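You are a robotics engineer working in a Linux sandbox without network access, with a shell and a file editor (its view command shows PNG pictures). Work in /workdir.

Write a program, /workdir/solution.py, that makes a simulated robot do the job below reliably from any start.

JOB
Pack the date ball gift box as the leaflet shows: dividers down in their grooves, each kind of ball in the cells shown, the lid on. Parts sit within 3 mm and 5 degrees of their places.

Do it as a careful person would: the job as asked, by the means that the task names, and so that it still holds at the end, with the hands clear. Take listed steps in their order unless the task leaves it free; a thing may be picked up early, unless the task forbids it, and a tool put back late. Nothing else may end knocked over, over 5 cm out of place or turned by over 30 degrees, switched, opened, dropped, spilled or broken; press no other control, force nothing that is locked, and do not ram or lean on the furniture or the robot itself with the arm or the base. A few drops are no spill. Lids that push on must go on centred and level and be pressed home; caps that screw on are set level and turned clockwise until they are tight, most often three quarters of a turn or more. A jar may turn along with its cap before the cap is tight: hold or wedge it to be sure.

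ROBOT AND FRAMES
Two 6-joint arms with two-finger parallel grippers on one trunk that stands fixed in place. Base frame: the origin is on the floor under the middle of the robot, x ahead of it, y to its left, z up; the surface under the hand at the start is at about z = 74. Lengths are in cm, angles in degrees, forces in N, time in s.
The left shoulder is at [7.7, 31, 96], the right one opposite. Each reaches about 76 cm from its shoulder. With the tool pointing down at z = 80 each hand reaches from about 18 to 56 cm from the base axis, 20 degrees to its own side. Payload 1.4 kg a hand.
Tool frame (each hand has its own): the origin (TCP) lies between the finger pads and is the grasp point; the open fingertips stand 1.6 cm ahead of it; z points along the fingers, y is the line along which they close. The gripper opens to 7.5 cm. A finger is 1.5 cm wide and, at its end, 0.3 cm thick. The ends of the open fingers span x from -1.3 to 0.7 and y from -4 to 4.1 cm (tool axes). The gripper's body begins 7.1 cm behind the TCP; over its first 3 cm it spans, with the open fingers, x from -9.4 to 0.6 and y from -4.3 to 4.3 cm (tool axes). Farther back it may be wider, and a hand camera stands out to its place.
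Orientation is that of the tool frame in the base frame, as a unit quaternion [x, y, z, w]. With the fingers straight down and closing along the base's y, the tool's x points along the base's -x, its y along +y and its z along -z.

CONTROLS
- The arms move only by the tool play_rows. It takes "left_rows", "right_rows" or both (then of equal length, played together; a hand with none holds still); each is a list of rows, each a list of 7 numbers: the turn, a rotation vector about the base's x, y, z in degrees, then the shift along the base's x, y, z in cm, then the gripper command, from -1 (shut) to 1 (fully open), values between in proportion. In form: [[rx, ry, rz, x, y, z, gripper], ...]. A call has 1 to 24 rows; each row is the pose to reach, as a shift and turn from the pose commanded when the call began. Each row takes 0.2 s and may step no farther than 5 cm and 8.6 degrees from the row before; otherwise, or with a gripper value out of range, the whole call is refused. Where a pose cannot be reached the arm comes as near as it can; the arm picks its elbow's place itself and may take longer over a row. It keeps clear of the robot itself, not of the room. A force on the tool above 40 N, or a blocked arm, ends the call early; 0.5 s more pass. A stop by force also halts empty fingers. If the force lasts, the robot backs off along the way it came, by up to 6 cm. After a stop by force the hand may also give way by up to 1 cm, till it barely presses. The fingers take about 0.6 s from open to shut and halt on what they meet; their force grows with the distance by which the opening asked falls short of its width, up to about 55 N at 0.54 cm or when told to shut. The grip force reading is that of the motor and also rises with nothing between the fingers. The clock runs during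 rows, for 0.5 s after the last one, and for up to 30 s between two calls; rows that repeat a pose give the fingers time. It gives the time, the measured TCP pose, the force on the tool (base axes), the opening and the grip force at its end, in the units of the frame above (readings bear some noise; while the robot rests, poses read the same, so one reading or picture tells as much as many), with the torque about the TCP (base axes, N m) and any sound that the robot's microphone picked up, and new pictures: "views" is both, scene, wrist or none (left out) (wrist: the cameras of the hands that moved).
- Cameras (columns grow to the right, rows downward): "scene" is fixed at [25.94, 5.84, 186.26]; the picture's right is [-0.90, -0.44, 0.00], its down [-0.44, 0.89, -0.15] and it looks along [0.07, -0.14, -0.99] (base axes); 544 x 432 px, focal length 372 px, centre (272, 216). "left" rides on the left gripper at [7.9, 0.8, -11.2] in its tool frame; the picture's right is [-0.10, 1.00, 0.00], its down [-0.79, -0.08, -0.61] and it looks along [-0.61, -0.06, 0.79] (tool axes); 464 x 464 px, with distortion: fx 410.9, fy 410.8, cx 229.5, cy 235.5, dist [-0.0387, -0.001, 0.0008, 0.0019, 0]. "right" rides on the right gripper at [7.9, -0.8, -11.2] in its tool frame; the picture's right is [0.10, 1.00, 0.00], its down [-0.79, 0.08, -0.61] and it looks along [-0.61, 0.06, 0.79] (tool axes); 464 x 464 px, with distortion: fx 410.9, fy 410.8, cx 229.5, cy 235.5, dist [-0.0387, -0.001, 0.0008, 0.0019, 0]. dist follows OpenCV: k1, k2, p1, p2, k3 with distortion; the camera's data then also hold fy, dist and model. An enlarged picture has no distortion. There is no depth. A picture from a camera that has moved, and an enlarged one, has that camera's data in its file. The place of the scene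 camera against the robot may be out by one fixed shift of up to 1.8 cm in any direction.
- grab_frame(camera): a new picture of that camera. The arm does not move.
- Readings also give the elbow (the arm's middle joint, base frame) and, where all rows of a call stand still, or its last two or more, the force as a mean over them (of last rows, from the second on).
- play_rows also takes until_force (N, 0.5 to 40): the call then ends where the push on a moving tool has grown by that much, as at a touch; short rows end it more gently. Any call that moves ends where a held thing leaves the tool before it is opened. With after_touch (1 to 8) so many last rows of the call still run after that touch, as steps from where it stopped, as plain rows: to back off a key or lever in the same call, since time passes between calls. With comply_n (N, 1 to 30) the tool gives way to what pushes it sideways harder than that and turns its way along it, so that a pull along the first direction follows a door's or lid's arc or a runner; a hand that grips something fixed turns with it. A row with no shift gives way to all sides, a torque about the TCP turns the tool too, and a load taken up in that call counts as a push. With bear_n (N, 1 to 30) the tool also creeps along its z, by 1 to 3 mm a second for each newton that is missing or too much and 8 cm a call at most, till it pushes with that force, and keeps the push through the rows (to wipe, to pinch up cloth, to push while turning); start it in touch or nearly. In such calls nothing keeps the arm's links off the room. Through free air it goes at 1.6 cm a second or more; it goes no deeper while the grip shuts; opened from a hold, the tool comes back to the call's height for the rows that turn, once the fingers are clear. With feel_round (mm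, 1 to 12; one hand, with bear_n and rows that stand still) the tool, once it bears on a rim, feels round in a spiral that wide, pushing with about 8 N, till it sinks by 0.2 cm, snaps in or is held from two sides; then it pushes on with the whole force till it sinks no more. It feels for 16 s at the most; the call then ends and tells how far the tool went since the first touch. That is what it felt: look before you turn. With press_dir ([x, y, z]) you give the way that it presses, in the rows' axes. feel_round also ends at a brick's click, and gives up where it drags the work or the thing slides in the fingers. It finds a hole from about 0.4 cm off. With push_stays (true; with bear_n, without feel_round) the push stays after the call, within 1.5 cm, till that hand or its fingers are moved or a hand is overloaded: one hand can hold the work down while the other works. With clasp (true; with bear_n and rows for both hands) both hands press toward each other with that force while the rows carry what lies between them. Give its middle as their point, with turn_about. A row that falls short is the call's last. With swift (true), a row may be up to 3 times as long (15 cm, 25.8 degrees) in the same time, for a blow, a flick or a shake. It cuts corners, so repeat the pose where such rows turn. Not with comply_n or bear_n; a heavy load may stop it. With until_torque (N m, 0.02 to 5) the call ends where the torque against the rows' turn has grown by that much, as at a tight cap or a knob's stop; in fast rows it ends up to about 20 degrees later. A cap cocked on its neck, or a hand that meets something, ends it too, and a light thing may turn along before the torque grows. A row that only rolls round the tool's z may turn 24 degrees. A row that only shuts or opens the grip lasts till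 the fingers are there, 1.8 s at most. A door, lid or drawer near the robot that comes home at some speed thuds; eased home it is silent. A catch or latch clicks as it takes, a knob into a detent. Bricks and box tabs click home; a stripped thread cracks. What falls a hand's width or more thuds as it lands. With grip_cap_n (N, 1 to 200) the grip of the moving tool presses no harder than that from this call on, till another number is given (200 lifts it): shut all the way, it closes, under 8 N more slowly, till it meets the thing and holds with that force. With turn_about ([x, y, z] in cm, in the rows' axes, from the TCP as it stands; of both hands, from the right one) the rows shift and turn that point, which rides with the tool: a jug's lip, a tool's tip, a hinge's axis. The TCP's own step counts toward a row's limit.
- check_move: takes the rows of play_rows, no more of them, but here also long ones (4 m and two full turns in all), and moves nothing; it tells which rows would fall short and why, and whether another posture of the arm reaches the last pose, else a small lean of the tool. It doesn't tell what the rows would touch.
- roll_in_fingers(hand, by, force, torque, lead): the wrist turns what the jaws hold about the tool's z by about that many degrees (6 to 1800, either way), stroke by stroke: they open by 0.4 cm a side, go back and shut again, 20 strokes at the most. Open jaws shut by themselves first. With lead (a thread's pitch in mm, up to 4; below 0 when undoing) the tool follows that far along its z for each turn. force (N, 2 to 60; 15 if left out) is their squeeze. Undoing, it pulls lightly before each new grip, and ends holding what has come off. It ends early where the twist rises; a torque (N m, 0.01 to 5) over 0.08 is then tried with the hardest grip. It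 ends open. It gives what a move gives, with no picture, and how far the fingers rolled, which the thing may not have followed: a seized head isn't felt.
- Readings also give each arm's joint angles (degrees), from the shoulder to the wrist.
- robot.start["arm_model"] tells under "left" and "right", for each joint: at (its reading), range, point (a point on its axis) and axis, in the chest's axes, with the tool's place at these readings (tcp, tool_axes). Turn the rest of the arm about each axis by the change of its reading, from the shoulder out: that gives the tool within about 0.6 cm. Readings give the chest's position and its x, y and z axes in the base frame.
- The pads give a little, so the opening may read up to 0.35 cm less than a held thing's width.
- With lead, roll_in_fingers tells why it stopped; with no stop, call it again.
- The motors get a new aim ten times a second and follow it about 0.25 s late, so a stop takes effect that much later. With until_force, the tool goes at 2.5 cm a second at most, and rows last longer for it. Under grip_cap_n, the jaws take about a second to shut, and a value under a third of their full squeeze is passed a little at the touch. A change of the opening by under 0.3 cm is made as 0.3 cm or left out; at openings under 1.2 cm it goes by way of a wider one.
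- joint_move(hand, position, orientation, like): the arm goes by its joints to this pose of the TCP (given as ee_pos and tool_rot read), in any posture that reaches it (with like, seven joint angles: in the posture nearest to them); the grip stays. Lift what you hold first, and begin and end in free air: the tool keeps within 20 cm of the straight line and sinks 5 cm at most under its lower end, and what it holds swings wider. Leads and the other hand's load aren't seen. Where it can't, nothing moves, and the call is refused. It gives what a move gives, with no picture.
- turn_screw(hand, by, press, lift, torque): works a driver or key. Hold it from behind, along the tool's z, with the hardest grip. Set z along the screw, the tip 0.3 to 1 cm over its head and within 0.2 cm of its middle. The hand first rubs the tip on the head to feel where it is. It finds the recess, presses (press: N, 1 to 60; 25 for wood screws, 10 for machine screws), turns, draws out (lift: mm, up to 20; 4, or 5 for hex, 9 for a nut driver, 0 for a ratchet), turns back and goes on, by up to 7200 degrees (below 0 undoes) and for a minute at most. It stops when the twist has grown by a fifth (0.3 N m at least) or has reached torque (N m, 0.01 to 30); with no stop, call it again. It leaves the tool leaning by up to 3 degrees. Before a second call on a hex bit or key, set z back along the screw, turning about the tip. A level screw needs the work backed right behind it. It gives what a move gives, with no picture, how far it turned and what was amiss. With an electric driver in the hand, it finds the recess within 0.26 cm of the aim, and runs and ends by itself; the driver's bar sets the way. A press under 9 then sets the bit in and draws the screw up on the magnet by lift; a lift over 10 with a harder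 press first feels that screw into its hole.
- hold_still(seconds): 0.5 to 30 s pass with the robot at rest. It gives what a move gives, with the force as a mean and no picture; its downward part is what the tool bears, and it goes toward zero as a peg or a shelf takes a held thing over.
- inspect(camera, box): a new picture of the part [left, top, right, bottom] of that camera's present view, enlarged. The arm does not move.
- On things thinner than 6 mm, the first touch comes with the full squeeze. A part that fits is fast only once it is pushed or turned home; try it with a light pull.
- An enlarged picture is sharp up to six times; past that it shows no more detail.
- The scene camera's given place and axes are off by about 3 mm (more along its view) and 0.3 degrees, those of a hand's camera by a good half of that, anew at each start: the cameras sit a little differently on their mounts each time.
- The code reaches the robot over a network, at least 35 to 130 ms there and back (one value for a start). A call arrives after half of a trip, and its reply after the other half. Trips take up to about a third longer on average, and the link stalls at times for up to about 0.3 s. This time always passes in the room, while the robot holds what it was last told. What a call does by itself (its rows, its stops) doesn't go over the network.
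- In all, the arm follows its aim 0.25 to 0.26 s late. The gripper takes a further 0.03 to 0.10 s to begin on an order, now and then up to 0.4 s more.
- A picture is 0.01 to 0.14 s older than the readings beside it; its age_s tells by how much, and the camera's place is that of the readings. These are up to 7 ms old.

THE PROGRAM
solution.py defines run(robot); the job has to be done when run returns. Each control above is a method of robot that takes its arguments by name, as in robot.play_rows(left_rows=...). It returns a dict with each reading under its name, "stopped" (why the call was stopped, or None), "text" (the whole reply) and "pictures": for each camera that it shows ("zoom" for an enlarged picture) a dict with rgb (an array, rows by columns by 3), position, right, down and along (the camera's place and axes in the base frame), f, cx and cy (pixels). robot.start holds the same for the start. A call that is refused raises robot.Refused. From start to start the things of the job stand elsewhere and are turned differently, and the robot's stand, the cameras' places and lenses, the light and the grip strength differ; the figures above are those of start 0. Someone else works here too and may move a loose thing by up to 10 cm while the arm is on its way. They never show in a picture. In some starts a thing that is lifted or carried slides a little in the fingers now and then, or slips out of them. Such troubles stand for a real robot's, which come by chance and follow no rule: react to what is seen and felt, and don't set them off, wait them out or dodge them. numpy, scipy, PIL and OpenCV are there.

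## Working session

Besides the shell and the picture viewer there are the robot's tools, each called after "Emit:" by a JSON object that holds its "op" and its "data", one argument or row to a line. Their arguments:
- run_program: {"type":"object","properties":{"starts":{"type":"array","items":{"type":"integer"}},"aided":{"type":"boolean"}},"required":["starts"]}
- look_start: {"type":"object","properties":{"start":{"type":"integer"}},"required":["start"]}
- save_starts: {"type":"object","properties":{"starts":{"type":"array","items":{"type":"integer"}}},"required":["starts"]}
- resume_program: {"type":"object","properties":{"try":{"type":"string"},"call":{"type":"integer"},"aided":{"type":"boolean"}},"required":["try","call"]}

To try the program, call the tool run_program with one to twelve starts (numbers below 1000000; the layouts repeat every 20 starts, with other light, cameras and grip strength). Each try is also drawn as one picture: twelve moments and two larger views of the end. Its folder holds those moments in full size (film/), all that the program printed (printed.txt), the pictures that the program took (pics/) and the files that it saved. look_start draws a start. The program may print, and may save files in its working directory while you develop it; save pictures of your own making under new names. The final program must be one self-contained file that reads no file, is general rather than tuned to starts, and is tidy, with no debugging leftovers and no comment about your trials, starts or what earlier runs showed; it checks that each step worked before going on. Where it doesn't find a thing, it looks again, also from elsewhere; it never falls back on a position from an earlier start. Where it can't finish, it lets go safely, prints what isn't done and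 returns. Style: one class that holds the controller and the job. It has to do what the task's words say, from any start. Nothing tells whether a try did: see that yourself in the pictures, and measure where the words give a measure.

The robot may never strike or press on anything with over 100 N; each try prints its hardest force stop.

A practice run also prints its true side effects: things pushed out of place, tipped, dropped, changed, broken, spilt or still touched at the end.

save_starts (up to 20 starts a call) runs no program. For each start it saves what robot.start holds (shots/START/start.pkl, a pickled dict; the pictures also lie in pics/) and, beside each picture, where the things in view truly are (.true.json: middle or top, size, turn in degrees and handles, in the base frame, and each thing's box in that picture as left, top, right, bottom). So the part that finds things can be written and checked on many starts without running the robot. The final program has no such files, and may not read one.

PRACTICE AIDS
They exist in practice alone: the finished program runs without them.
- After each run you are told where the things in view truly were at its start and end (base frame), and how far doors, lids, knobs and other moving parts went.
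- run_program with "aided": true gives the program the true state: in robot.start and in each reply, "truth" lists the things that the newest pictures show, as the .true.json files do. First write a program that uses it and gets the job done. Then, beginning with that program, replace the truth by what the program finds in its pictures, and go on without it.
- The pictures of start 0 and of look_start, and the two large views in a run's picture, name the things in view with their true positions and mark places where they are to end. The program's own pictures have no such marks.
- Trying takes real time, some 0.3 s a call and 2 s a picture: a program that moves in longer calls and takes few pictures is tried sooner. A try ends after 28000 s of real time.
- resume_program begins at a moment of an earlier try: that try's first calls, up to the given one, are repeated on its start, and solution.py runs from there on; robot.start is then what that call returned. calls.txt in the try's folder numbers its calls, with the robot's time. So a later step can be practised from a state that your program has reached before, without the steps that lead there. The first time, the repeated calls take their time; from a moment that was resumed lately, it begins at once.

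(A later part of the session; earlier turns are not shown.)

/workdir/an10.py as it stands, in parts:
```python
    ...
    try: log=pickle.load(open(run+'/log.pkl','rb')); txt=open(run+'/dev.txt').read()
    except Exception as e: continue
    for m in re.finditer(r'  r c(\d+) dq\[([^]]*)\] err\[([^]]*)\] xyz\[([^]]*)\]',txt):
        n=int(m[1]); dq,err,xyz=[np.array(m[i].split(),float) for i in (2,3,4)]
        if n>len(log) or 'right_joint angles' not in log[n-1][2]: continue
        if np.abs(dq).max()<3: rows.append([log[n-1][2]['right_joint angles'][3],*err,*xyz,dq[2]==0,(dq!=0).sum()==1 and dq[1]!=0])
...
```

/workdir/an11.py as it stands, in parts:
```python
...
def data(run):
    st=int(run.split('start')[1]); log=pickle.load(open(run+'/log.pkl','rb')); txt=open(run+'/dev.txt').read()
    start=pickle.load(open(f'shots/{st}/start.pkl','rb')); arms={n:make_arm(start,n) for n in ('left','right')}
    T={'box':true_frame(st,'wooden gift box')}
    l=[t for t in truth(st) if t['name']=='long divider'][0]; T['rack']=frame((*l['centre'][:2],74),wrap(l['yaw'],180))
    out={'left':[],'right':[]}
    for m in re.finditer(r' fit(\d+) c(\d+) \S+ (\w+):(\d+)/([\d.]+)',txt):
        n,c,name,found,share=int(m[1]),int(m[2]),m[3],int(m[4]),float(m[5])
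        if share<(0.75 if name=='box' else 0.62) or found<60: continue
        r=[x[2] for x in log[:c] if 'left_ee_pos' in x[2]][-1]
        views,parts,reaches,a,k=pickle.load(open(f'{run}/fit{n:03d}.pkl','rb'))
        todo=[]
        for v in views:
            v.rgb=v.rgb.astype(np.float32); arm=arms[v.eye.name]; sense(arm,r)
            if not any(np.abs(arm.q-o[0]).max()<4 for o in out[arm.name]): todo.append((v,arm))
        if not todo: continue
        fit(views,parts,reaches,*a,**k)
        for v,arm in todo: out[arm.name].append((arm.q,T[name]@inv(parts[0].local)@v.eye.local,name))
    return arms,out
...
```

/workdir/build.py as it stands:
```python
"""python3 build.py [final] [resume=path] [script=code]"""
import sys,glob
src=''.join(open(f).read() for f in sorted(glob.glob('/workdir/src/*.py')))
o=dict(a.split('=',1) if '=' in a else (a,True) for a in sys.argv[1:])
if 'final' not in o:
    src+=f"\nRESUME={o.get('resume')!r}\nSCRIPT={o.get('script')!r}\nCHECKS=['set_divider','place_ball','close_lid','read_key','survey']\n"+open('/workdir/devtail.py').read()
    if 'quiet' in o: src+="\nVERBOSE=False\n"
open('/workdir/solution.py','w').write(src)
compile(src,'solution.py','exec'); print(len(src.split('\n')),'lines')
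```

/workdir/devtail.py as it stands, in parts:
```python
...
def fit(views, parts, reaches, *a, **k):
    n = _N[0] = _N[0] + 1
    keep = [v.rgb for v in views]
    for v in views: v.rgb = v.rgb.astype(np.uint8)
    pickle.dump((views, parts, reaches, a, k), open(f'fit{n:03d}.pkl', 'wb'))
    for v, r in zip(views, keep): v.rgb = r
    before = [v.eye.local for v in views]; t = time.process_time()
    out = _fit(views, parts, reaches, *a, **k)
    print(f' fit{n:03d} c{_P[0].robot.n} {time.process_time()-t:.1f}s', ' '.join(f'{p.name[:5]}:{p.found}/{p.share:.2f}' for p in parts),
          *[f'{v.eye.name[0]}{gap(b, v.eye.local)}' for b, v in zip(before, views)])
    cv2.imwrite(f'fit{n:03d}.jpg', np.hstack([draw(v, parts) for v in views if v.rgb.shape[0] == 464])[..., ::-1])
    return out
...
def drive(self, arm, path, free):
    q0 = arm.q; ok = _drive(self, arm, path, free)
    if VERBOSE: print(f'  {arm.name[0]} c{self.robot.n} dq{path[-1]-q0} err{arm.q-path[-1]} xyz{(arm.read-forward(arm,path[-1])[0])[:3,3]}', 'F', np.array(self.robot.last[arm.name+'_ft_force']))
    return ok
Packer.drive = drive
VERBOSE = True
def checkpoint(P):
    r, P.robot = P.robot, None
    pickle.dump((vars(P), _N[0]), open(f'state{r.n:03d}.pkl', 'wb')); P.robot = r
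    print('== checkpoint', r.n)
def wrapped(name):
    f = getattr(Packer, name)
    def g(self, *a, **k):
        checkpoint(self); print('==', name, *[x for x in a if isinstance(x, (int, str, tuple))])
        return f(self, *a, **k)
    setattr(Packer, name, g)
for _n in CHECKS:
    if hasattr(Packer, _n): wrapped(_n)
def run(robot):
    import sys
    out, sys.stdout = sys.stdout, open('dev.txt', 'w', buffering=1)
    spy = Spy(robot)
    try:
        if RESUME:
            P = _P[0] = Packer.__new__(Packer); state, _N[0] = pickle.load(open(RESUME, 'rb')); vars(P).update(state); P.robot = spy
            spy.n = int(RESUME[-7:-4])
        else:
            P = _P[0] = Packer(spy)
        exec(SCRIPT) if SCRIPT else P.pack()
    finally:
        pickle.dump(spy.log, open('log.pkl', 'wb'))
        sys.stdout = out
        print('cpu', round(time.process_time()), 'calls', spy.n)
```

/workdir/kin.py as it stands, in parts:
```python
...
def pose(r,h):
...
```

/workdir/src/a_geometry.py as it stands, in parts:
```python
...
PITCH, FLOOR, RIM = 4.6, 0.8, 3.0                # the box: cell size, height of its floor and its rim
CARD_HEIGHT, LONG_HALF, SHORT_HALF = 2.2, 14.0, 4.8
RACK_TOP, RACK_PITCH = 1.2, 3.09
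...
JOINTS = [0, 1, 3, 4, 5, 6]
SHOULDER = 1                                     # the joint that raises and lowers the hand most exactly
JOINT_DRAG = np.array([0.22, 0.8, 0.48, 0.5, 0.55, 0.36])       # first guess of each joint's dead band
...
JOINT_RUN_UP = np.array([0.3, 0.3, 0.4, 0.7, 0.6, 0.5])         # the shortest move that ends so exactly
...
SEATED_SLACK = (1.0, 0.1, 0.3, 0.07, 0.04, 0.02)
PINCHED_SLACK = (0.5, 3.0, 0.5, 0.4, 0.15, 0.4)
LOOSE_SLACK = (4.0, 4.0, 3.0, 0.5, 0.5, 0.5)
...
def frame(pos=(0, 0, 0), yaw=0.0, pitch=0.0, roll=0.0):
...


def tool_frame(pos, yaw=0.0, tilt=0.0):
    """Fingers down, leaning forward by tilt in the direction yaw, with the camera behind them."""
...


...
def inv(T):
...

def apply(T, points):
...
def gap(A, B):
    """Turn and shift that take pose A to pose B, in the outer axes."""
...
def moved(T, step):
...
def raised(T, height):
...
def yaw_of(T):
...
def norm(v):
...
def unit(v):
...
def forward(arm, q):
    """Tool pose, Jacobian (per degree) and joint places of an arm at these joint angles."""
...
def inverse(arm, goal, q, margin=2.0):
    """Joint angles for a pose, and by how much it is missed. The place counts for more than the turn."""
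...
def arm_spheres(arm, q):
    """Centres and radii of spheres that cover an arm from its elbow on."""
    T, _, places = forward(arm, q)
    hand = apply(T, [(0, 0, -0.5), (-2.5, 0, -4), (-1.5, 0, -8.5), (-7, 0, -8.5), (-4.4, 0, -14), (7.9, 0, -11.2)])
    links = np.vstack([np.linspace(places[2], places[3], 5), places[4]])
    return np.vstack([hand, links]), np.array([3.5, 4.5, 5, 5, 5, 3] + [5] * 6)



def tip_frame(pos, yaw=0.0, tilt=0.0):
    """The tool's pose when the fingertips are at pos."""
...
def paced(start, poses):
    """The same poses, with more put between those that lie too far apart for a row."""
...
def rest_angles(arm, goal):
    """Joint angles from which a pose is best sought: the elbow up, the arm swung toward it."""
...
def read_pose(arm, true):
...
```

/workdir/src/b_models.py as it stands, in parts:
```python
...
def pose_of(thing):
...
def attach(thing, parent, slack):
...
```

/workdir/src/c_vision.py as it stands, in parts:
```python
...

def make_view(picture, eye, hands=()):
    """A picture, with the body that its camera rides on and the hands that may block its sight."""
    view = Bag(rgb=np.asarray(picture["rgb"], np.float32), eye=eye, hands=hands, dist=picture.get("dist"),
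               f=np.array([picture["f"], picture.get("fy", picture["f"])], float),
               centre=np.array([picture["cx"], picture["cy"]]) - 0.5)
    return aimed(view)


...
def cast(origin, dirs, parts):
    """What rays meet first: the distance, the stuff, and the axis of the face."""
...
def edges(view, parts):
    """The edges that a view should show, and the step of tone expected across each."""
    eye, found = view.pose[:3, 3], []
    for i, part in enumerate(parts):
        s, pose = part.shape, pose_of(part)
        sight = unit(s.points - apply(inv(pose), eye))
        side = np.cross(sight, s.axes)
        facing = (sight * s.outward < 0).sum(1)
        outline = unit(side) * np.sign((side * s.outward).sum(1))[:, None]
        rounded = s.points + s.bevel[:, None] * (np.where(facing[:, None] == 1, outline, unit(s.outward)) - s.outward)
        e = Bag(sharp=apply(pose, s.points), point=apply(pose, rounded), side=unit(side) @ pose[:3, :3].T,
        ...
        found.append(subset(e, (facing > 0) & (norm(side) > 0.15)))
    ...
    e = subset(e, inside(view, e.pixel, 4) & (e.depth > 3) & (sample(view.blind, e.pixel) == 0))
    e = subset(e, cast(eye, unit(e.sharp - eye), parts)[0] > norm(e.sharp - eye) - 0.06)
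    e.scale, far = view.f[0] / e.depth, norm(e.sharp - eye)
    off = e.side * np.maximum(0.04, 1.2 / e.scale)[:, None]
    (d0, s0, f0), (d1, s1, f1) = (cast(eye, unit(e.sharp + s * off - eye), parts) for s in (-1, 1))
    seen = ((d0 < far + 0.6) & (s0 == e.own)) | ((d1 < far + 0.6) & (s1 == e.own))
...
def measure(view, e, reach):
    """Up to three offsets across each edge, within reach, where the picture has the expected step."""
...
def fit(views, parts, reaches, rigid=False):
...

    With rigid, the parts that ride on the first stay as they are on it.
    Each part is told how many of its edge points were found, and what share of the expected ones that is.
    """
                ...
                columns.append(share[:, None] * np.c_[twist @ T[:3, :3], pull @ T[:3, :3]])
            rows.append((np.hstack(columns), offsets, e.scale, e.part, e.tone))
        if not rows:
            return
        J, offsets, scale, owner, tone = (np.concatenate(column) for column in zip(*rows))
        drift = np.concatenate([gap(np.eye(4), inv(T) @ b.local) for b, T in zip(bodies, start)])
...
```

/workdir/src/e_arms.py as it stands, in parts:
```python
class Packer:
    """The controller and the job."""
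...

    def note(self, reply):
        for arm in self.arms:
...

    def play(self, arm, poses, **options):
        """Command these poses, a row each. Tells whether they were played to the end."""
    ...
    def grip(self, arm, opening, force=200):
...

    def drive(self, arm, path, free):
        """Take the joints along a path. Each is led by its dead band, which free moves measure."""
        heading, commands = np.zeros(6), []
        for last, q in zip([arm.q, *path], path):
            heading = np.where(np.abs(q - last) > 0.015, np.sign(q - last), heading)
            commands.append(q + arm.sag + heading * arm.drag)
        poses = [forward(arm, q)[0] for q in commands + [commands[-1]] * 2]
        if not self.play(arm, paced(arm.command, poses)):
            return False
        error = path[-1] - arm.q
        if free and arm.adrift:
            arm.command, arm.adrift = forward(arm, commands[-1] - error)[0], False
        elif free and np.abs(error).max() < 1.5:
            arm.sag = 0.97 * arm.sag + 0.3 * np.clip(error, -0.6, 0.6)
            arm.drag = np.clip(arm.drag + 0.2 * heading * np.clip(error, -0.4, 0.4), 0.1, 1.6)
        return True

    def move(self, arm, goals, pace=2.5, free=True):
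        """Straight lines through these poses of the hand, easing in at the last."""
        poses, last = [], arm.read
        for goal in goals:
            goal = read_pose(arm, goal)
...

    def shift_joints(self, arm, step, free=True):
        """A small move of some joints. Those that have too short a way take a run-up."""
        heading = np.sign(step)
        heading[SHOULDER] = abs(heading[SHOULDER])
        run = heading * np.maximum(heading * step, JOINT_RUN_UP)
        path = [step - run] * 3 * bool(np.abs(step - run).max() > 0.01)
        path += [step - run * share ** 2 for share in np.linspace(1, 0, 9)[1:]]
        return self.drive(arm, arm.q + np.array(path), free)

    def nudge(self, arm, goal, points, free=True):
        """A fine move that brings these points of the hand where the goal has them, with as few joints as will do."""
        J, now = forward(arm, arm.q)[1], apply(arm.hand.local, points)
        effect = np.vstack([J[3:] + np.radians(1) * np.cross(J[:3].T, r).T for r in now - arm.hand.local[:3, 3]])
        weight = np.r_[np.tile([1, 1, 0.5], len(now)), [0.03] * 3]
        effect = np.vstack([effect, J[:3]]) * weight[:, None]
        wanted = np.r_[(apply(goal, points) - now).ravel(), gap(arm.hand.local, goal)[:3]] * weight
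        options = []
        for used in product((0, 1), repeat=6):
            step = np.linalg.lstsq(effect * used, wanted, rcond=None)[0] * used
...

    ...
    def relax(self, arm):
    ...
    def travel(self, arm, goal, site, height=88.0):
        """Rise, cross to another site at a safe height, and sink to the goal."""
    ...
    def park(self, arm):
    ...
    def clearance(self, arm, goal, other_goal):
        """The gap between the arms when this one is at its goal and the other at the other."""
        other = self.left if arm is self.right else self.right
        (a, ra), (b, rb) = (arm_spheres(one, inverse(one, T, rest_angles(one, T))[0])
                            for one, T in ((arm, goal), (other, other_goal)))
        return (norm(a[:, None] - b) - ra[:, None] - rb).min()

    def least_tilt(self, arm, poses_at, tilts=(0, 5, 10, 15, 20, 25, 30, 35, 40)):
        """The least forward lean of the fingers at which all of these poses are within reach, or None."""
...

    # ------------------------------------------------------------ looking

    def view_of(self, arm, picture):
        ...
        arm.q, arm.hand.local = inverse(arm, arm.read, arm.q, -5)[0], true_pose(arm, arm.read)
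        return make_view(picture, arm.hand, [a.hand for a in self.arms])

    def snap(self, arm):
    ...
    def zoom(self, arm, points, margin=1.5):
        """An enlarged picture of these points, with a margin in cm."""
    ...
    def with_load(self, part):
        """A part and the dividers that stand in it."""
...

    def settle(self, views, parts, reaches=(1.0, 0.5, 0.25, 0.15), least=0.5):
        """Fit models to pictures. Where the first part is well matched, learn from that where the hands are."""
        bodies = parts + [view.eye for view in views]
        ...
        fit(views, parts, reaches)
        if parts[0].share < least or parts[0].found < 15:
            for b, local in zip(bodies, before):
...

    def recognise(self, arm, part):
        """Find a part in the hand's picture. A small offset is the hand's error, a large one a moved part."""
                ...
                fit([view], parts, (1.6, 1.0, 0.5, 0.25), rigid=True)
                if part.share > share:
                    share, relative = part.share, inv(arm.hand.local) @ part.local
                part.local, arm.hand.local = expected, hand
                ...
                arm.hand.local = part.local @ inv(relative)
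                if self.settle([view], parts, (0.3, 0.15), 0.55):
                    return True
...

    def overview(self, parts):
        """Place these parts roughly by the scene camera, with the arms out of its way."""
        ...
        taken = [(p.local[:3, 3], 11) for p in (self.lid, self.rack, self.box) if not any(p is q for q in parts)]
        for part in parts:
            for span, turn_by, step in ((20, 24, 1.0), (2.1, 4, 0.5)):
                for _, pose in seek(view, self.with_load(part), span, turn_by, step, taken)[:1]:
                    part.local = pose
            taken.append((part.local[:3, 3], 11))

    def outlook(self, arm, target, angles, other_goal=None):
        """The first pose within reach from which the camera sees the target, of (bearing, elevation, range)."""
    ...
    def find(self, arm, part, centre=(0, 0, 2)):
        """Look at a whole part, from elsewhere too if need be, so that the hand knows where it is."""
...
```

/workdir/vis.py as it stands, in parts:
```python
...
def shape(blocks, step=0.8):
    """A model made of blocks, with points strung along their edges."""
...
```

View /workdir/v/m.png

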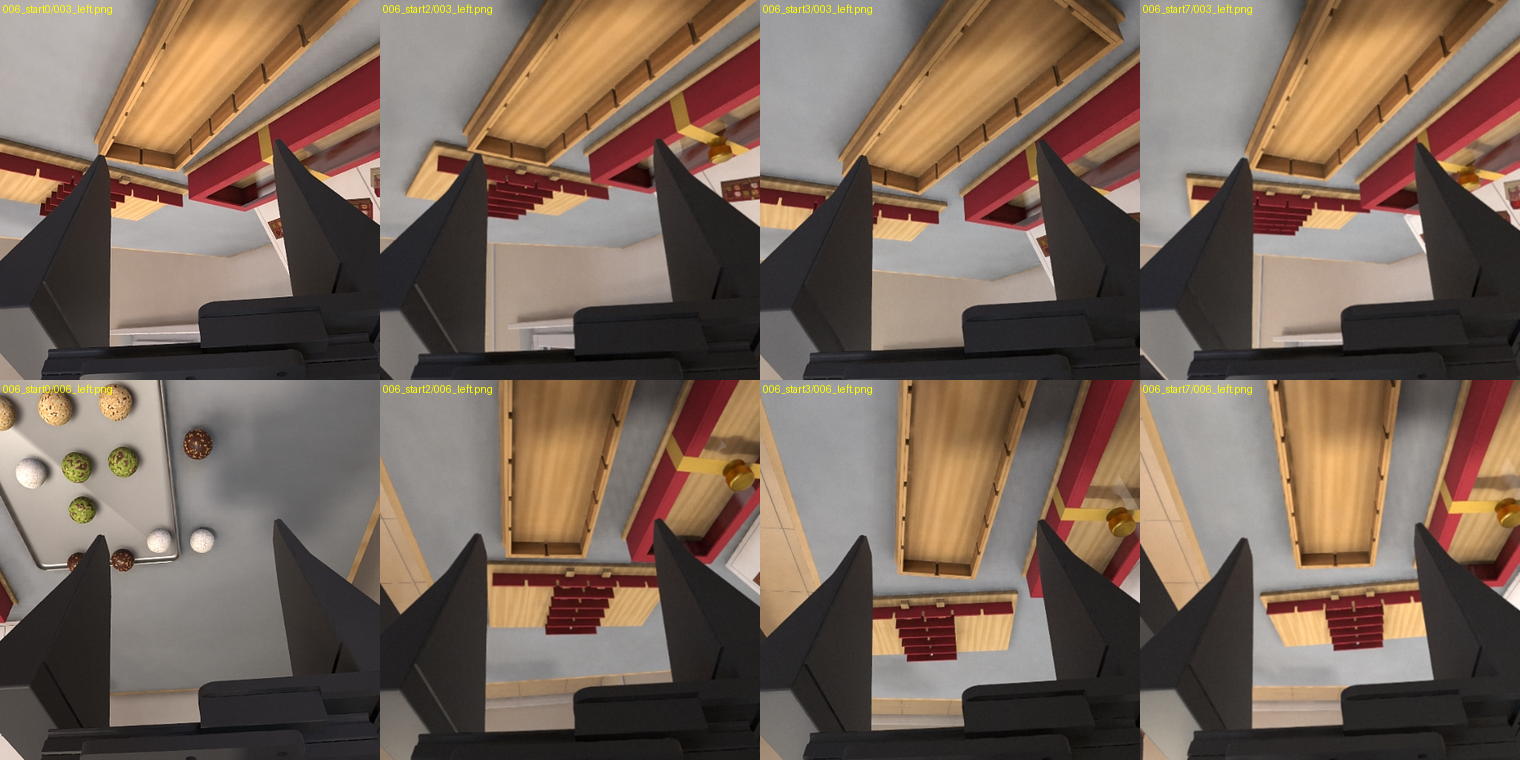

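```bash
cd /workdir && python3 - <<'E'
import re
def sub(path, old, new, count=1):
    s=open(path).read(); assert old in s, (path, old); open(path,'w').write(s.replace(old,new,count))
sub('src/a_geometry.py','SHOULDER = 1                                     # the joint that raises and lowers the hand most exactly',
 'SHOULDER, ELBOW = 1, 2                           # the shoulder raises and lowers the hand most exactly')
sub('src/a_geometry.py','[5] * 6)\n\n\n\ndef tip_frame','[5] * 6)\n\n\ndef tip_frame')
# vision: clutter, per view share
sub('src/c_vision.py','''def make_view(picture, eye, hands=()):
    """A picture, with the body that its camera rides on and the hands that may block its sight."""
    view = Bag(rgb=np.asarray(picture["rgb"], np.float32), eye=eye, hands=hands, dist=picture.get("dist"),
               f=np''','''def make_view(picture, eye, hands=(), clutter=()):
    """A picture, with the body that its camera rides on, and the hands and things that may block its sight."""
    view = Bag(rgb=np.asarray(picture["rgb"], np.float32), eye=eye, hands=hands, clutter=clutter,
               dist=picture.get("dist"), f=np''')
sub('src/c_vision.py','''    eye, found = view.pose[:3, 3], []
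''','''    eye, found = view.pose[:3, 3], []
    solids = parts + [thing for thing in view.clutter if not any(thing is part for part in parts)]
''')
sub('src/c_vision.py','cast(eye, unit(e.sharp - eye), parts)','cast(eye, unit(e.sharp - eye), solids)')
sub('src/c_vision.py','cast(eye, unit(e.sharp + s * off - eye), parts)','cast(eye, unit(e.sharp + s * off - eye), solids)')
sub('src/c_vision.py','''    Each part is told how many of its edge points were found, and what share of the expected ones that is.''',
'''    Each part and view is told how many of its edge points were found, and what share of the expected ones.''')
sub('src/c_vision.py','''    for part in parts:
        part.found, part.share = 0, 0.0
    for reach in reaches:
        rows = []
        for view in views:''','''    for item in parts + views:
        item.found, item.share = 0, 0.0
    for reach in reaches:
        rows = []
        for k, view in enumerate(views):''')
sub('src/c_vision.py','e.scale, e.part, e.tone))','e.scale, e.part, np.full(len(offsets), k), e.tone))')
sub('src/c_vision.py','J, offsets, scale, owner, tone =','J, offsets, scale, owner, source, tone =')
sub('src/c_vision.py','''    for i, part in enumerate(parts):
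        counted = (owner == i) & ((tone < 2) | (part.name == "box"))
        part.found = int((counted & (weight > 0)).sum())
        part.share = part.found / max(counted.sum(), 1)
''','''    counted = (tone < 2) | np.array([part.name == "box" for part in parts])[owner]
    for items, index in ((parts, owner), (views, source)):
        for i, item in enumerate(items):
            item.found = int((counted & (index == i) & (weight > 0)).sum())
            item.share = item.found / max((counted & (index == i)).sum(), 1)
''')
# arms
s=open('src/e_arms.py').read()
a=s.index('    def drive('); b=s.index('    def move(')
s=s[:a]+'''    def drive(self, arm, path, free):
        """Take the joints along a path. Each is led by its dead band, which free moves measure."""
        heading, turning_point, commands = np.zeros(6), arm.q, []
        for last, q in zip([arm.q, *path], path):
            onward = np.where(np.abs(q - last) > 0.015, np.sign(q - last), heading)
            heading, turning_point = onward, np.where(onward != heading, last, turning_point)
            commands.append(q + arm.sag + heading * arm.drag)
        poses = [forward(arm, q)[0] for q in commands + [commands[-1]] * 2]
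        if not self.play(arm, paced(arm.command, poses)):
            return False
        error = path[-1] - arm.q
        if free and arm.adrift:
            arm.command, arm.adrift = forward(arm, commands[-1] - error)[0], False
        elif free and np.abs(error).max() < 1.8:
            telling = (heading * (arm.q - turning_point) > 0.08) | (heading * error > 0)
            error = np.clip(error, -0.7, 0.7) * telling
            arm.sag = 0.98 * arm.sag + 0.3 * error
            arm.drag = np.clip(arm.drag + 0.2 * heading * error, 0.1, 1.8)
        return True

'''+s[b:]
a=s.index('    def shift_joints('); b=s.index('    def nudge(')
s=s[:a]+'''    def shift_joints(self, arm, step, free=True):
        """A small move of some joints. Those that have too short a way take a run-up; the shoulder ends sinking."""
        goal, heading = arm.q + step, np.sign(step)
        heading[SHOULDER] = abs(heading[SHOULDER])
        back = step - heading * np.maximum(heading * step, JOINT_RUN_UP)
        if np.abs(back).max() > 0.01:
            self.drive(arm, [arm.q + back], free)
        run = heading * np.maximum(heading * (goal - arm.q), 0)
        return self.drive(arm, [arm.q + run * (1 - left ** 2) for left in np.linspace(1, 0, 8)[1:]], free)

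    def sink(self, arm, angle):
        """Lower the hand by the shoulder alone, pushing a little harder where it stops short."""
        goal = arm.q[SHOULDER] + angle
        for extra in (0, 0.3, 0.7):
            if arm.q[SHOULDER] < goal - 0.25:
                self.shift_joints(arm, np.eye(6)[SHOULDER] * (goal + extra - arm.q[SHOULDER]), False)

'''+s[b:]
a=s.index('    def least_tilt('); b=s.index('    # ------------------------------------------------------------ looking')
s=s[:a]+'''    def strain(self, arm, poses, bend=95):
        """How ill these poses suit an arm: 100 and more is out of reach, and a stretched elbow is set less exactly."""
        reached = [inverse(arm, read_pose(arm, T), rest_angles(arm, T), 4.0) for T in poses]
        return max(100 + miss if miss > 0.3 else max(0, bend - q[ELBOW]) for q, miss in reached)

'''+s[b:]
s=s.replace('''        return make_view(picture, arm.hand, [a.hand for a in self.arms])''',
'''        hands = [a.hand for a in self.arms]
        held = [part for part in self.dividers + [self.lid] if any(part.parent is hand for hand in hands)]
        return make_view(picture, arm.hand, hands, held)''')
s=s.replace('''Where the first part is well matched, learn''','''Where all of them are well matched, learn''')
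s=s.replace("        if parts[0].share < least or parts[0].found < 15:","        if any(view.share < least or view.found < 25 for view in views):")
s=s.replace("least=0.5):","least=0.55):").replace("(0.3, 0.15), 0.55):","(0.3, 0.15)):")
s=s.replace('''                if part.share > share:
                    share, relative = part.share,''','''                if view.share > share and view.found > 40:
                    share, relative = view.share,''')
s=s.replace('''    def note(self, reply):''','''    def other(self, arm):
        return self.left if arm is self.right else self.right

    def note(self, reply):''')
s=s.replace('''        other = self.left if arm is self.right else self.right
''','').replace("((arm, goal), (other, other_goal))","((arm, goal), (self.other(arm), other_goal))")
open('src/e_arms.py','w').write(s)
E
cat > src/f_job.py <<'E'

    # ------------------------------------------------------------ setting a part into or onto the box

    def offset(self, part, place):
        """How far the key points of a part are from where this place on the box has them, in the place's axes."""
        return apply(inv(self.box.local @ place) @ pose_of(part), part.shape.ends) - part.shape.ends

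    def watch(self, arm, part, coarse=False):
        """Both cameras look at the box and at the part that the hand holds over it."""
        views = [self.snap(arm), self.zoom(self.other(arm), apply(pose_of(part), part.shape.ends), 3.5)]
        reaches = (1.6, 1.0, 0.5, 0.25, 0.15) if coarse else (0.6, 0.3, 0.15)
        return self.settle(views, self.with_load(self.box) + [part], reaches) and part.share > 0.45

    def station(self, arm, over, target, bearings):
        """Bring the other hand to where it sees a point of the box from the side, clear of the arm's pose over it."""
        watcher = self.other(arm)
        angles = [(yaw_of(self.box.local) + a, rise, far) for a in bearings for rise, far in ((35, 36), (42, 38))]
        goal = self.outlook(watcher, apply(self.box.local, target), angles, self.box.local @ over)
        self.travel(watcher, goal, "watch")

    def bring(self, arm, part, entry, target, bearings):
        """Carry a part over its entry, till both cameras have it and the box in sight."""
        for attempt in range(4):
            before, over = self.box.local, raised(entry, 2.5) @ inv(part.local)
            if attempt:
                self.park(arm)
                self.find(self.other(arm), self.box)
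                self.station(arm, over, target, np.roll(bearings, 1 - attempt))
                before = self.box.local
            self.travel(arm, self.box.local @ over, "box", max(87, (self.box.local @ over)[2, 3] + 2))
            if not self.holds(arm):
                return False
            seen = self.recognise(self.other(arm), self.box)
            if seen and norm(gap(before, self.box.local)[3:]) < 1.5 and self.watch(arm, part, True):
                return True
        return False

    def holds(self, arm):
        return arm.hand.width > 0.1

    def landing(self, arm, part, entry):
        """The shoulder turn that lowers a held part to the height of entry, and its offsets from entry there."""
        before, hand = self.offset(part, entry), arm.hand.local
        arm.hand.local = moved(hand, forward(arm, arm.q)[1][:, SHOULDER])
        rate = self.offset(part, entry) - before
        arm.hand.local = hand
        angle = -before[:, 2].mean() / rate[:, 2].mean()
        return angle, before + angle * rate

    def line_up(self, arm, part, entry, tolerance):
        """Nudge a part till the shoulder alone would lower it into its entry. The last word is the cameras'."""
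        seen = True
        for patience in range(16):
            angle, error = self.landing(arm, part, entry)
            if not (0.2 < angle < 1.2 and (np.abs(error) < tolerance * (1 + 0.07 * patience)).all()):
                swing_down = forward(arm, arm.q)[1][:, SHOULDER]
                goal = moved(self.box.local @ entry @ inv(part.local), swing_down * 0.5 / swing_down[5])
                self.nudge(arm, goal, apply(part.local, part.shape.ends))
                seen = False
            elif seen:
                return True
            elif not (seen := self.watch(arm, part)):
                return False
        return seen or self.watch(arm, part)

    def enter(self, arm, part, entry, tolerance, depth):
        """Line a part up just over its entry and lower it, again and again till all its ends are in."""
        for _ in range(8):
            if not self.line_up(arm, part, entry, np.array(tolerance)):
                return False
            per_cm = -1 / forward(arm, arm.q)[1][5, SHOULDER]
            self.sink(arm, self.landing(arm, part, entry)[0] + depth * per_cm)
            if not self.watch(arm, part):
                return False
            heights = self.offset(part, entry)[:, 2]
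            if heights.max() < -0.12:
                return True
            self.drive(arm, [arm.q - np.eye(6)[SHOULDER] * (0.5 - heights.mean()) * per_cm * k / 3 for k in (1, 2, 3)], True)
            if not self.watch(arm, part):
                return False
        return False

    def press(self, arm, part, place, point):
        """Push a part down, harder and harder till it is home, then take the push off."""
        for force in range(6, 35, 4):
            pushed = self.bear(arm, force, apply(pose_of(part), point))
            if not pushed or not self.watch(arm, part) or self.offset(part, place)[:, 2].max() < 0.12:
                break
        self.relax(arm)

    # ------------------------------------------------------------ dividers

    def pinch(self, divider, grasp, stand):
        """Take a divider by its faces where it stands in the rack or the box."""
        arm = self.right
        arm.opening = 2.2
        for height in (3.5, 0):
            self.move(arm, [raised(pose_of(divider) @ grasp, height)])
            if not self.settle([self.snap(arm)], self.with_load(stand), least=0.45) or divider.share < 0.5:
                self.move(arm, [raised(arm.hand.local, 4)])
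                return False
        self.grip(arm, 0)
        if not self.holds(arm):
            self.grip(arm, 2.2)
            self.move(arm, [raised(arm.hand.local, 4)])
            return False
        attach(divider, arm.hand, PINCHED_SLACK)
        held = inv(divider.local)
        divider.local = inv(tool_frame(held[:3, 3] * [1, 0, 1], 0, np.degrees(np.arctan2(held[0, 2], -held[2, 2]))))
        return True

    def set_divider(self, k):
        arm, divider = self.right, self.dividers[k]
        place = frame((0, PITCH * (k - 3), FLOOR)) if k else frame((0, 0, FLOOR), 90)
        entry, target = raised(place, CARD_HEIGHT - 0.05), apply(place, (0 if k else 4, 0, 3))
        bearings = (-70, -55, -40) if k else (-25, -40, -10)
        grasps = [tip_frame((-PITCH / 2, 0, CARD_HEIGHT - 1.15), 0, tilt) for tilt in range(0, 36, 5)]
        costs = [self.strain(arm, [raised(self.box.local @ place @ grasp, h) for h in (2, 5)]) for grasp in grasps]
        grasp = grasps[np.argmin(costs + 2.5 * np.arange(len(costs)))]
        for attempt in range(4):
            self.find(arm, self.rack, (0, -2.5 * RACK_PITCH, 2))
            self.station(arm, raised(entry, 1) @ grasp, target, bearings)
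            if self.pinch(divider, grasp, self.rack):
                break
        else:
            raise RuntimeError(f"the {divider.name} could not be taken from the rack")
        self.move(arm, [raised(arm.hand.local, 4)])
        for attempt in range(4):
            if not self.bring(arm, divider, entry, target, bearings):
                raise RuntimeError(f"the {divider.name} was lost on the way")
            if self.enter(arm, divider, entry, (0.05, 0.08, 0.15), 0.45):
                break
        else:
            raise RuntimeError(f"the {divider.name} did not find its grooves")
        for attempt in range(3):
            self.press(arm, divider, place, (0, 0, 0))
            self.grip(arm, 1.4)
            attach(divider, self.box, LOOSE_SLACK)
            self.move(arm, [raised(arm.hand.local, 5)])
            self.settle([self.snap(arm), self.snap(self.left)], self.with_load(self.box), (0.6, 0.3, 0.15))
            if divider.share > 0.5 and np.abs(self.offset(divider, place)).max() < 0.18:
                divider.slack = SEATED_SLACK
                return
            if not self.pinch(divider, grasp, self.box):
                break
        raise RuntimeError(f"the {divider.name} is not down in its grooves")

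    def pack(self):
        self.overview([self.lid, self.rack, self.box])
        self.find(self.left, self.box)
        self.park(self.left)
        self.find(self.right, self.box)
        for k in range(6):
            self.set_divider(k)


def run(robot):
    Packer(robot).pack()
E
python3 - <<'E'
s=open('/workdir/devtail.py').read()
s=s.replace("""          *[f'{v.eye.name[0]}{gap(b, v.eye.local)}' for b, v in zip(before, views)])""",
"""          *[f'{v.eye.name[0]}={v.share:.2f}{gap(b, v.eye.local)}' for b, v in zip(before, views)])""")
s=s.replace("f'{p.name[:5]}:{p.found}/{p.share:.2f}' for p in parts)","f'{p.name[:3]}:{p.found}/{p.share:.2f}' for p in parts[:1]+parts[1:][-1:])")
s=s.replace("VERBOSE = True\n","""VERBOSE = True
_offset, _landing, _bear = Packer.offset, Packer.landing, Packer.bear
def offset(self, part, place):
    import sys
    o = _offset(self, part, place); who = sys._getframe(1).f_code.co_name
    if who != 'landing': print(who, o.ravel())
    return o
def landing(self, *a):
    import sys
    r = _landing(self, *a)
    if sys._getframe(1).f_code.co_name == 'line_up': print('align', round(r[0], 2), r[1].ravel())
    return r
def bear(self, arm, force, point):
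    r = _bear(self, arm, force, point); print('bear', force, np.array(self.robot.last[arm.name + '_ft_force'])); return r
Packer.offset, Packer.landing, Packer.bear = offset, landing, bear
""")
s=s.replace("F', np.array(self.robot.last[arm.name+'_ft_force']))","sd', round(arm.sag[1],2), round(arm.drag[1],2))")
s=s.replace("""    finally:
""","""    except Exception as e:
        import traceback; traceback.print_exc(file=sys.stdout); print('FAILED', repr(e), file=out)
    finally:
""")
s=s.replace("def checkpoint(P):","""def keep(P, tag, view):
    v = copy.deepcopy(view); v.rgb = v.rgb.astype(np.uint8)
    pickle.dump(v, open(f'view_{tag}_{P.robot.n:03d}.pkl', 'wb'))
def checkpoint(P):""")
open('/workdir/devtail.py','w').write(s)
E
cat > summ.py <<'E'
"""python3 summ.py run... : one line per step"""
import sys,re,glob
for a in sys.argv[1:]:
  for d in sorted(glob.glob(f'/workdir/runs/{int(a):03d}_*')):
    try: t=open(d+'/dev.txt').read()
    except Exception: continue
    print(d.split('/')[-1])
    for m,body in zip(re.findall(r'== checkpoint (\d+)\n== (.*)',t),re.split(r'== checkpoint \d+\n',t)[1:]):
        L=body.split('\n'); c=lambda p: sum(l.startswith(p) for l in L)
        b=[l.split()[1] for l in L if l.startswith('bear')]
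        last=[l for l in L if l.startswith(('set_divider [','close_lid ['))]
        print(f'  c{m[0]} {m[1]}: fits {c(" fit")} align {c("align")} plunges {c("enter")} bear {",".join(b)} stops {c(" !!")}',re.sub(' +',' ',last[-1][last[-1].index('['):]) if last else '')
    if 'Traceback' in t: print('  ',t.strip().split('\n')[-1])
E
cat > /tmp/s1.txt <<'E'
P.pack()
P.park(P.right)
for (x,y) in ((38,20),(38,40),(50,30)):
    P.travel(P.left, P.outlook(P.left, np.array([x,y,76.]), [(0,65,36),(0,58,38),(0,50,40)]), 'tray'); keep(P,'tray',P.snap(P.left))
P.park(P.left)
P.find(P.right, P.lid, (0,0,4))
t=apply(P.lid.local,(16,0,12))
P.travel(P.right, P.outlook(P.right, t, [(0,25,40),(0,25,45)]), 'leaflet', 95); keep(P,'leaflet',P.snap(P.right))
E
python3 build.py script="$(cat /tmp/s1.txt)"
```

```text
1072 lines
```

Emit:
{"op": "run_program", "data": {
  "starts": [6,11],
  "aided": true
}}

```text
start 6: the program ran to its end; ended at 509 s after 503 calls; force stops 0; side effects: none; picture: runs/020_start6/film.png
truly, at the start (base frame, cm): wooden gift box middle [40.5, 5.2, 75.5], turned -96.0 degrees; long divider middle [40.5, -17.0, 76.3], turned 1.0 degrees; short divider middle [40.6, -20.1, 76.3], turned 1.0 degrees; short divider middle [40.6, -23.2, 76.3], turned 1.0 degrees; short divider middle [40.7, -26.3, 76.3], turned 1.0 degrees; short divider middle [40.8, -29.4, 76.3], turned 1.0 degrees; short divider middle [40.8, -32.5, 76.3], turned 1.0 degrees; coconut ball middle [43.2, 41.3, 76.0], turned 96.0 degrees; plain date ball middle [52.0, 48.8, 75.6], turned -106.0 degrees; sesame ball middle [34.3, 42.1, 76.0], turned -69.0 degrees; coconut ball middle [43.4, 35.6, 76.0], turned -127.0 degrees; plain date ball middle [51.1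, 36.0, 76.0], turned 83.0 degrees; sesame ball middle [30.6, 35.4, 76.0], turned 110.0 degrees; pistachio ball middle [37.6, 33.7, 76.0], turned 79.0 degrees; coconut ball middle [43.3, 29.4, 76.0], turned -8.0 degrees; plain date ball middle [49.5, 42.9, 76.0], turned -91.0 degrees
truly, at the end (base frame, cm): wooden gift box middle [35.1, 0.2, 75.5], turned -92.0 degrees; long divider middle [35.1, 0.2, 75.9], turned 88.0 degrees; short divider middle [34.7, -9.0, 75.9], turned -2.0 degrees; short divider middle [34.9, -4.5, 75.9], turned -2.0 degrees; short divider middle [35.1, 0.2, 75.9], turned -2.0 degrees; short divider middle [35.3, 4.8, 75.9], turned -3.0 degrees; short divider middle [40.8, -32.0, 76.3], turned 1.0 degrees; coconut ball middle [43.2, 41.3, 76.0], turned 96.0 degrees; plain date ball middle [52.0, 48.8, 75.6], turned -106.0 degrees; coconut ball middle [43.4, 35.6, 76.0], turned -127.0 degrees; plain date ball middle [51.1, 36.0, 76.0], turned 83.0 degrees; coconut ball middle [43.3, 29.4, 76.0], turned -8.0 degrees; plain date ball middle [49.5, 42.9, 76.0], turned -91.0 degrees; sesame ball middle [30.6, 29.3, 76.0], turned 91.0 degrees; pistachio ball middle [45.2, 49.6, 75.6], turned -100.0 degrees; window lid middle [56.0, 2.5, 78.1], turned -91.0 degrees
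FAILED RuntimeError('the short divider is not down in its grooves')
cpu 24 calls 503

start 11: the program ran to its end; ended at 133 s after 95 calls; force stops 0; side effects: gift long is still touched; picture: runs/020_start11/film.png
truly, at the start (base frame, cm): wooden gift box middle [34.4, -5.8, 75.5], turned -92.0 degrees; long divider middle [40.5, -27.3, 76.3], turned -9.0 degrees; short divider middle [40.0, -30.3, 76.3], turned -9.0 degrees; short divider middle [39.5, -33.4, 76.3], turned -9.0 degrees; short divider middle [39.0, -36.4, 76.3], turned -9.0 degrees; short divider middle [38.5, -39.5, 76.3], turned -9.0 degrees; short divider middle [38.0, -42.6, 76.3], turned -9.0 degrees; coconut ball middle [53.6, 36.8, 75.6], turned -179.0 degrees; plain date ball middle [36.6, 25.1, 76.0], turned -99.0 degrees; pistachio ball middle [32.1, 32.3, 76.0], turned 40.0 degrees; coconut ball middle [37.9, 30.8, 76.0], turned -89.0 degrees; plain date ball middle [43.9, 25.2, 76.0], turned 88.0 degrees; sesame ball middle [25.1, 30.8, 76.0], turned 134.0 degrees; pistachio ball middle [31.1, 25.3, 76.0], turned 81.0 degrees; coconut ball middle [40.0, 39.7, 75.6], turned -29.0 degrees; plain date ball middle [44.3, 19.2, 76.0], turned -83.0 degrees
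truly, at the end (base frame, cm): wooden gift box middle [33.9, -6.0, 75.5], turned -92.0 degrees; long divider middle [33.9, -6.1, 75.9], turned 88.0 degrees; short divider middle [40.0, -30.3, 76.3], turned -9.0 degrees; short divider middle [39.5, -33.4, 76.3], turned -9.0 degrees; short divider middle [39.0, -36.4, 76.3], turned -9.0 degrees; short divider middle [38.5, -39.5, 76.3], turned -9.0 degrees; short divider middle [38.0, -42.6, 76.3], turned -9.0 degrees; plain date ball middle [36.6, 25.1, 76.0], turned -99.0 degrees; pistachio ball middle [32.1, 32.3, 76.0], turned 40.0 degrees; coconut ball middle [37.9, 30.8, 76.0], turned -89.0 degrees; sesame ball middle [25.1, 30.8, 76.0], turned 134.0 degrees; pistachio ball middle [31.1, 25.3, 76.0], turned 81.0 degrees; coconut ball middle [40.0, 39.7, 75.6], turned -29.0 degrees; sesame ball middle [25.6, 19.3, 76.0], turned 91.0 degrees; pistachio ball middle [34.0, 19.7, 76.0], turned -27.0 degrees; window lid middle [49.1, -3.1, 78.1], turned -90.0 degrees
FAILED RuntimeError('the long divider is not down in its grooves')
cpu 7 calls 95
```

```bash
cd /workdir && python3 summ.py 20
```

```text
020_start11
  c10 set_divider 0: fits 30 align 13 plunges 1 bear 6,10,14,0,6,0,6,0 stops 0 [-0.04 -0.06 -0.25 -0.04 -0.05 0.06]
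   RuntimeError: the long divider is not down in its grooves
020_start6
  c12 set_divider 0: fits 18 align 8 plunges 1 bear 6,10,14,0 stops 0 [-0.07 0.02 0.02 -0.07 -0. -0.01]
  c56 set_divider 1: fits 22 align 9 plunges 1 bear 6,10,14,0,6,0 stops 0 [-0.12 -0.09 0. -0.12 -0.04 0.01]
  c116 set_divider 2: fits 27 align 7 plunges 1 bear 6,10,14,18,0,6,0,6,0 stops 0 [-0.13 -0.07 -0. -0.13 -0.06 0.01]
  c188 set_divider 3: fits 23 align 8 plunges 1 bear 6,10,14,18,0,6,0 stops 0 [-0.08 -0.05 -0.01 -0.08 -0.05 0.01]
  c248 set_divider 4: fits 47 align 135 plunges 9 bear 6,10,14,0 stops 164 
   RuntimeError: the short divider is not down in its grooves
```

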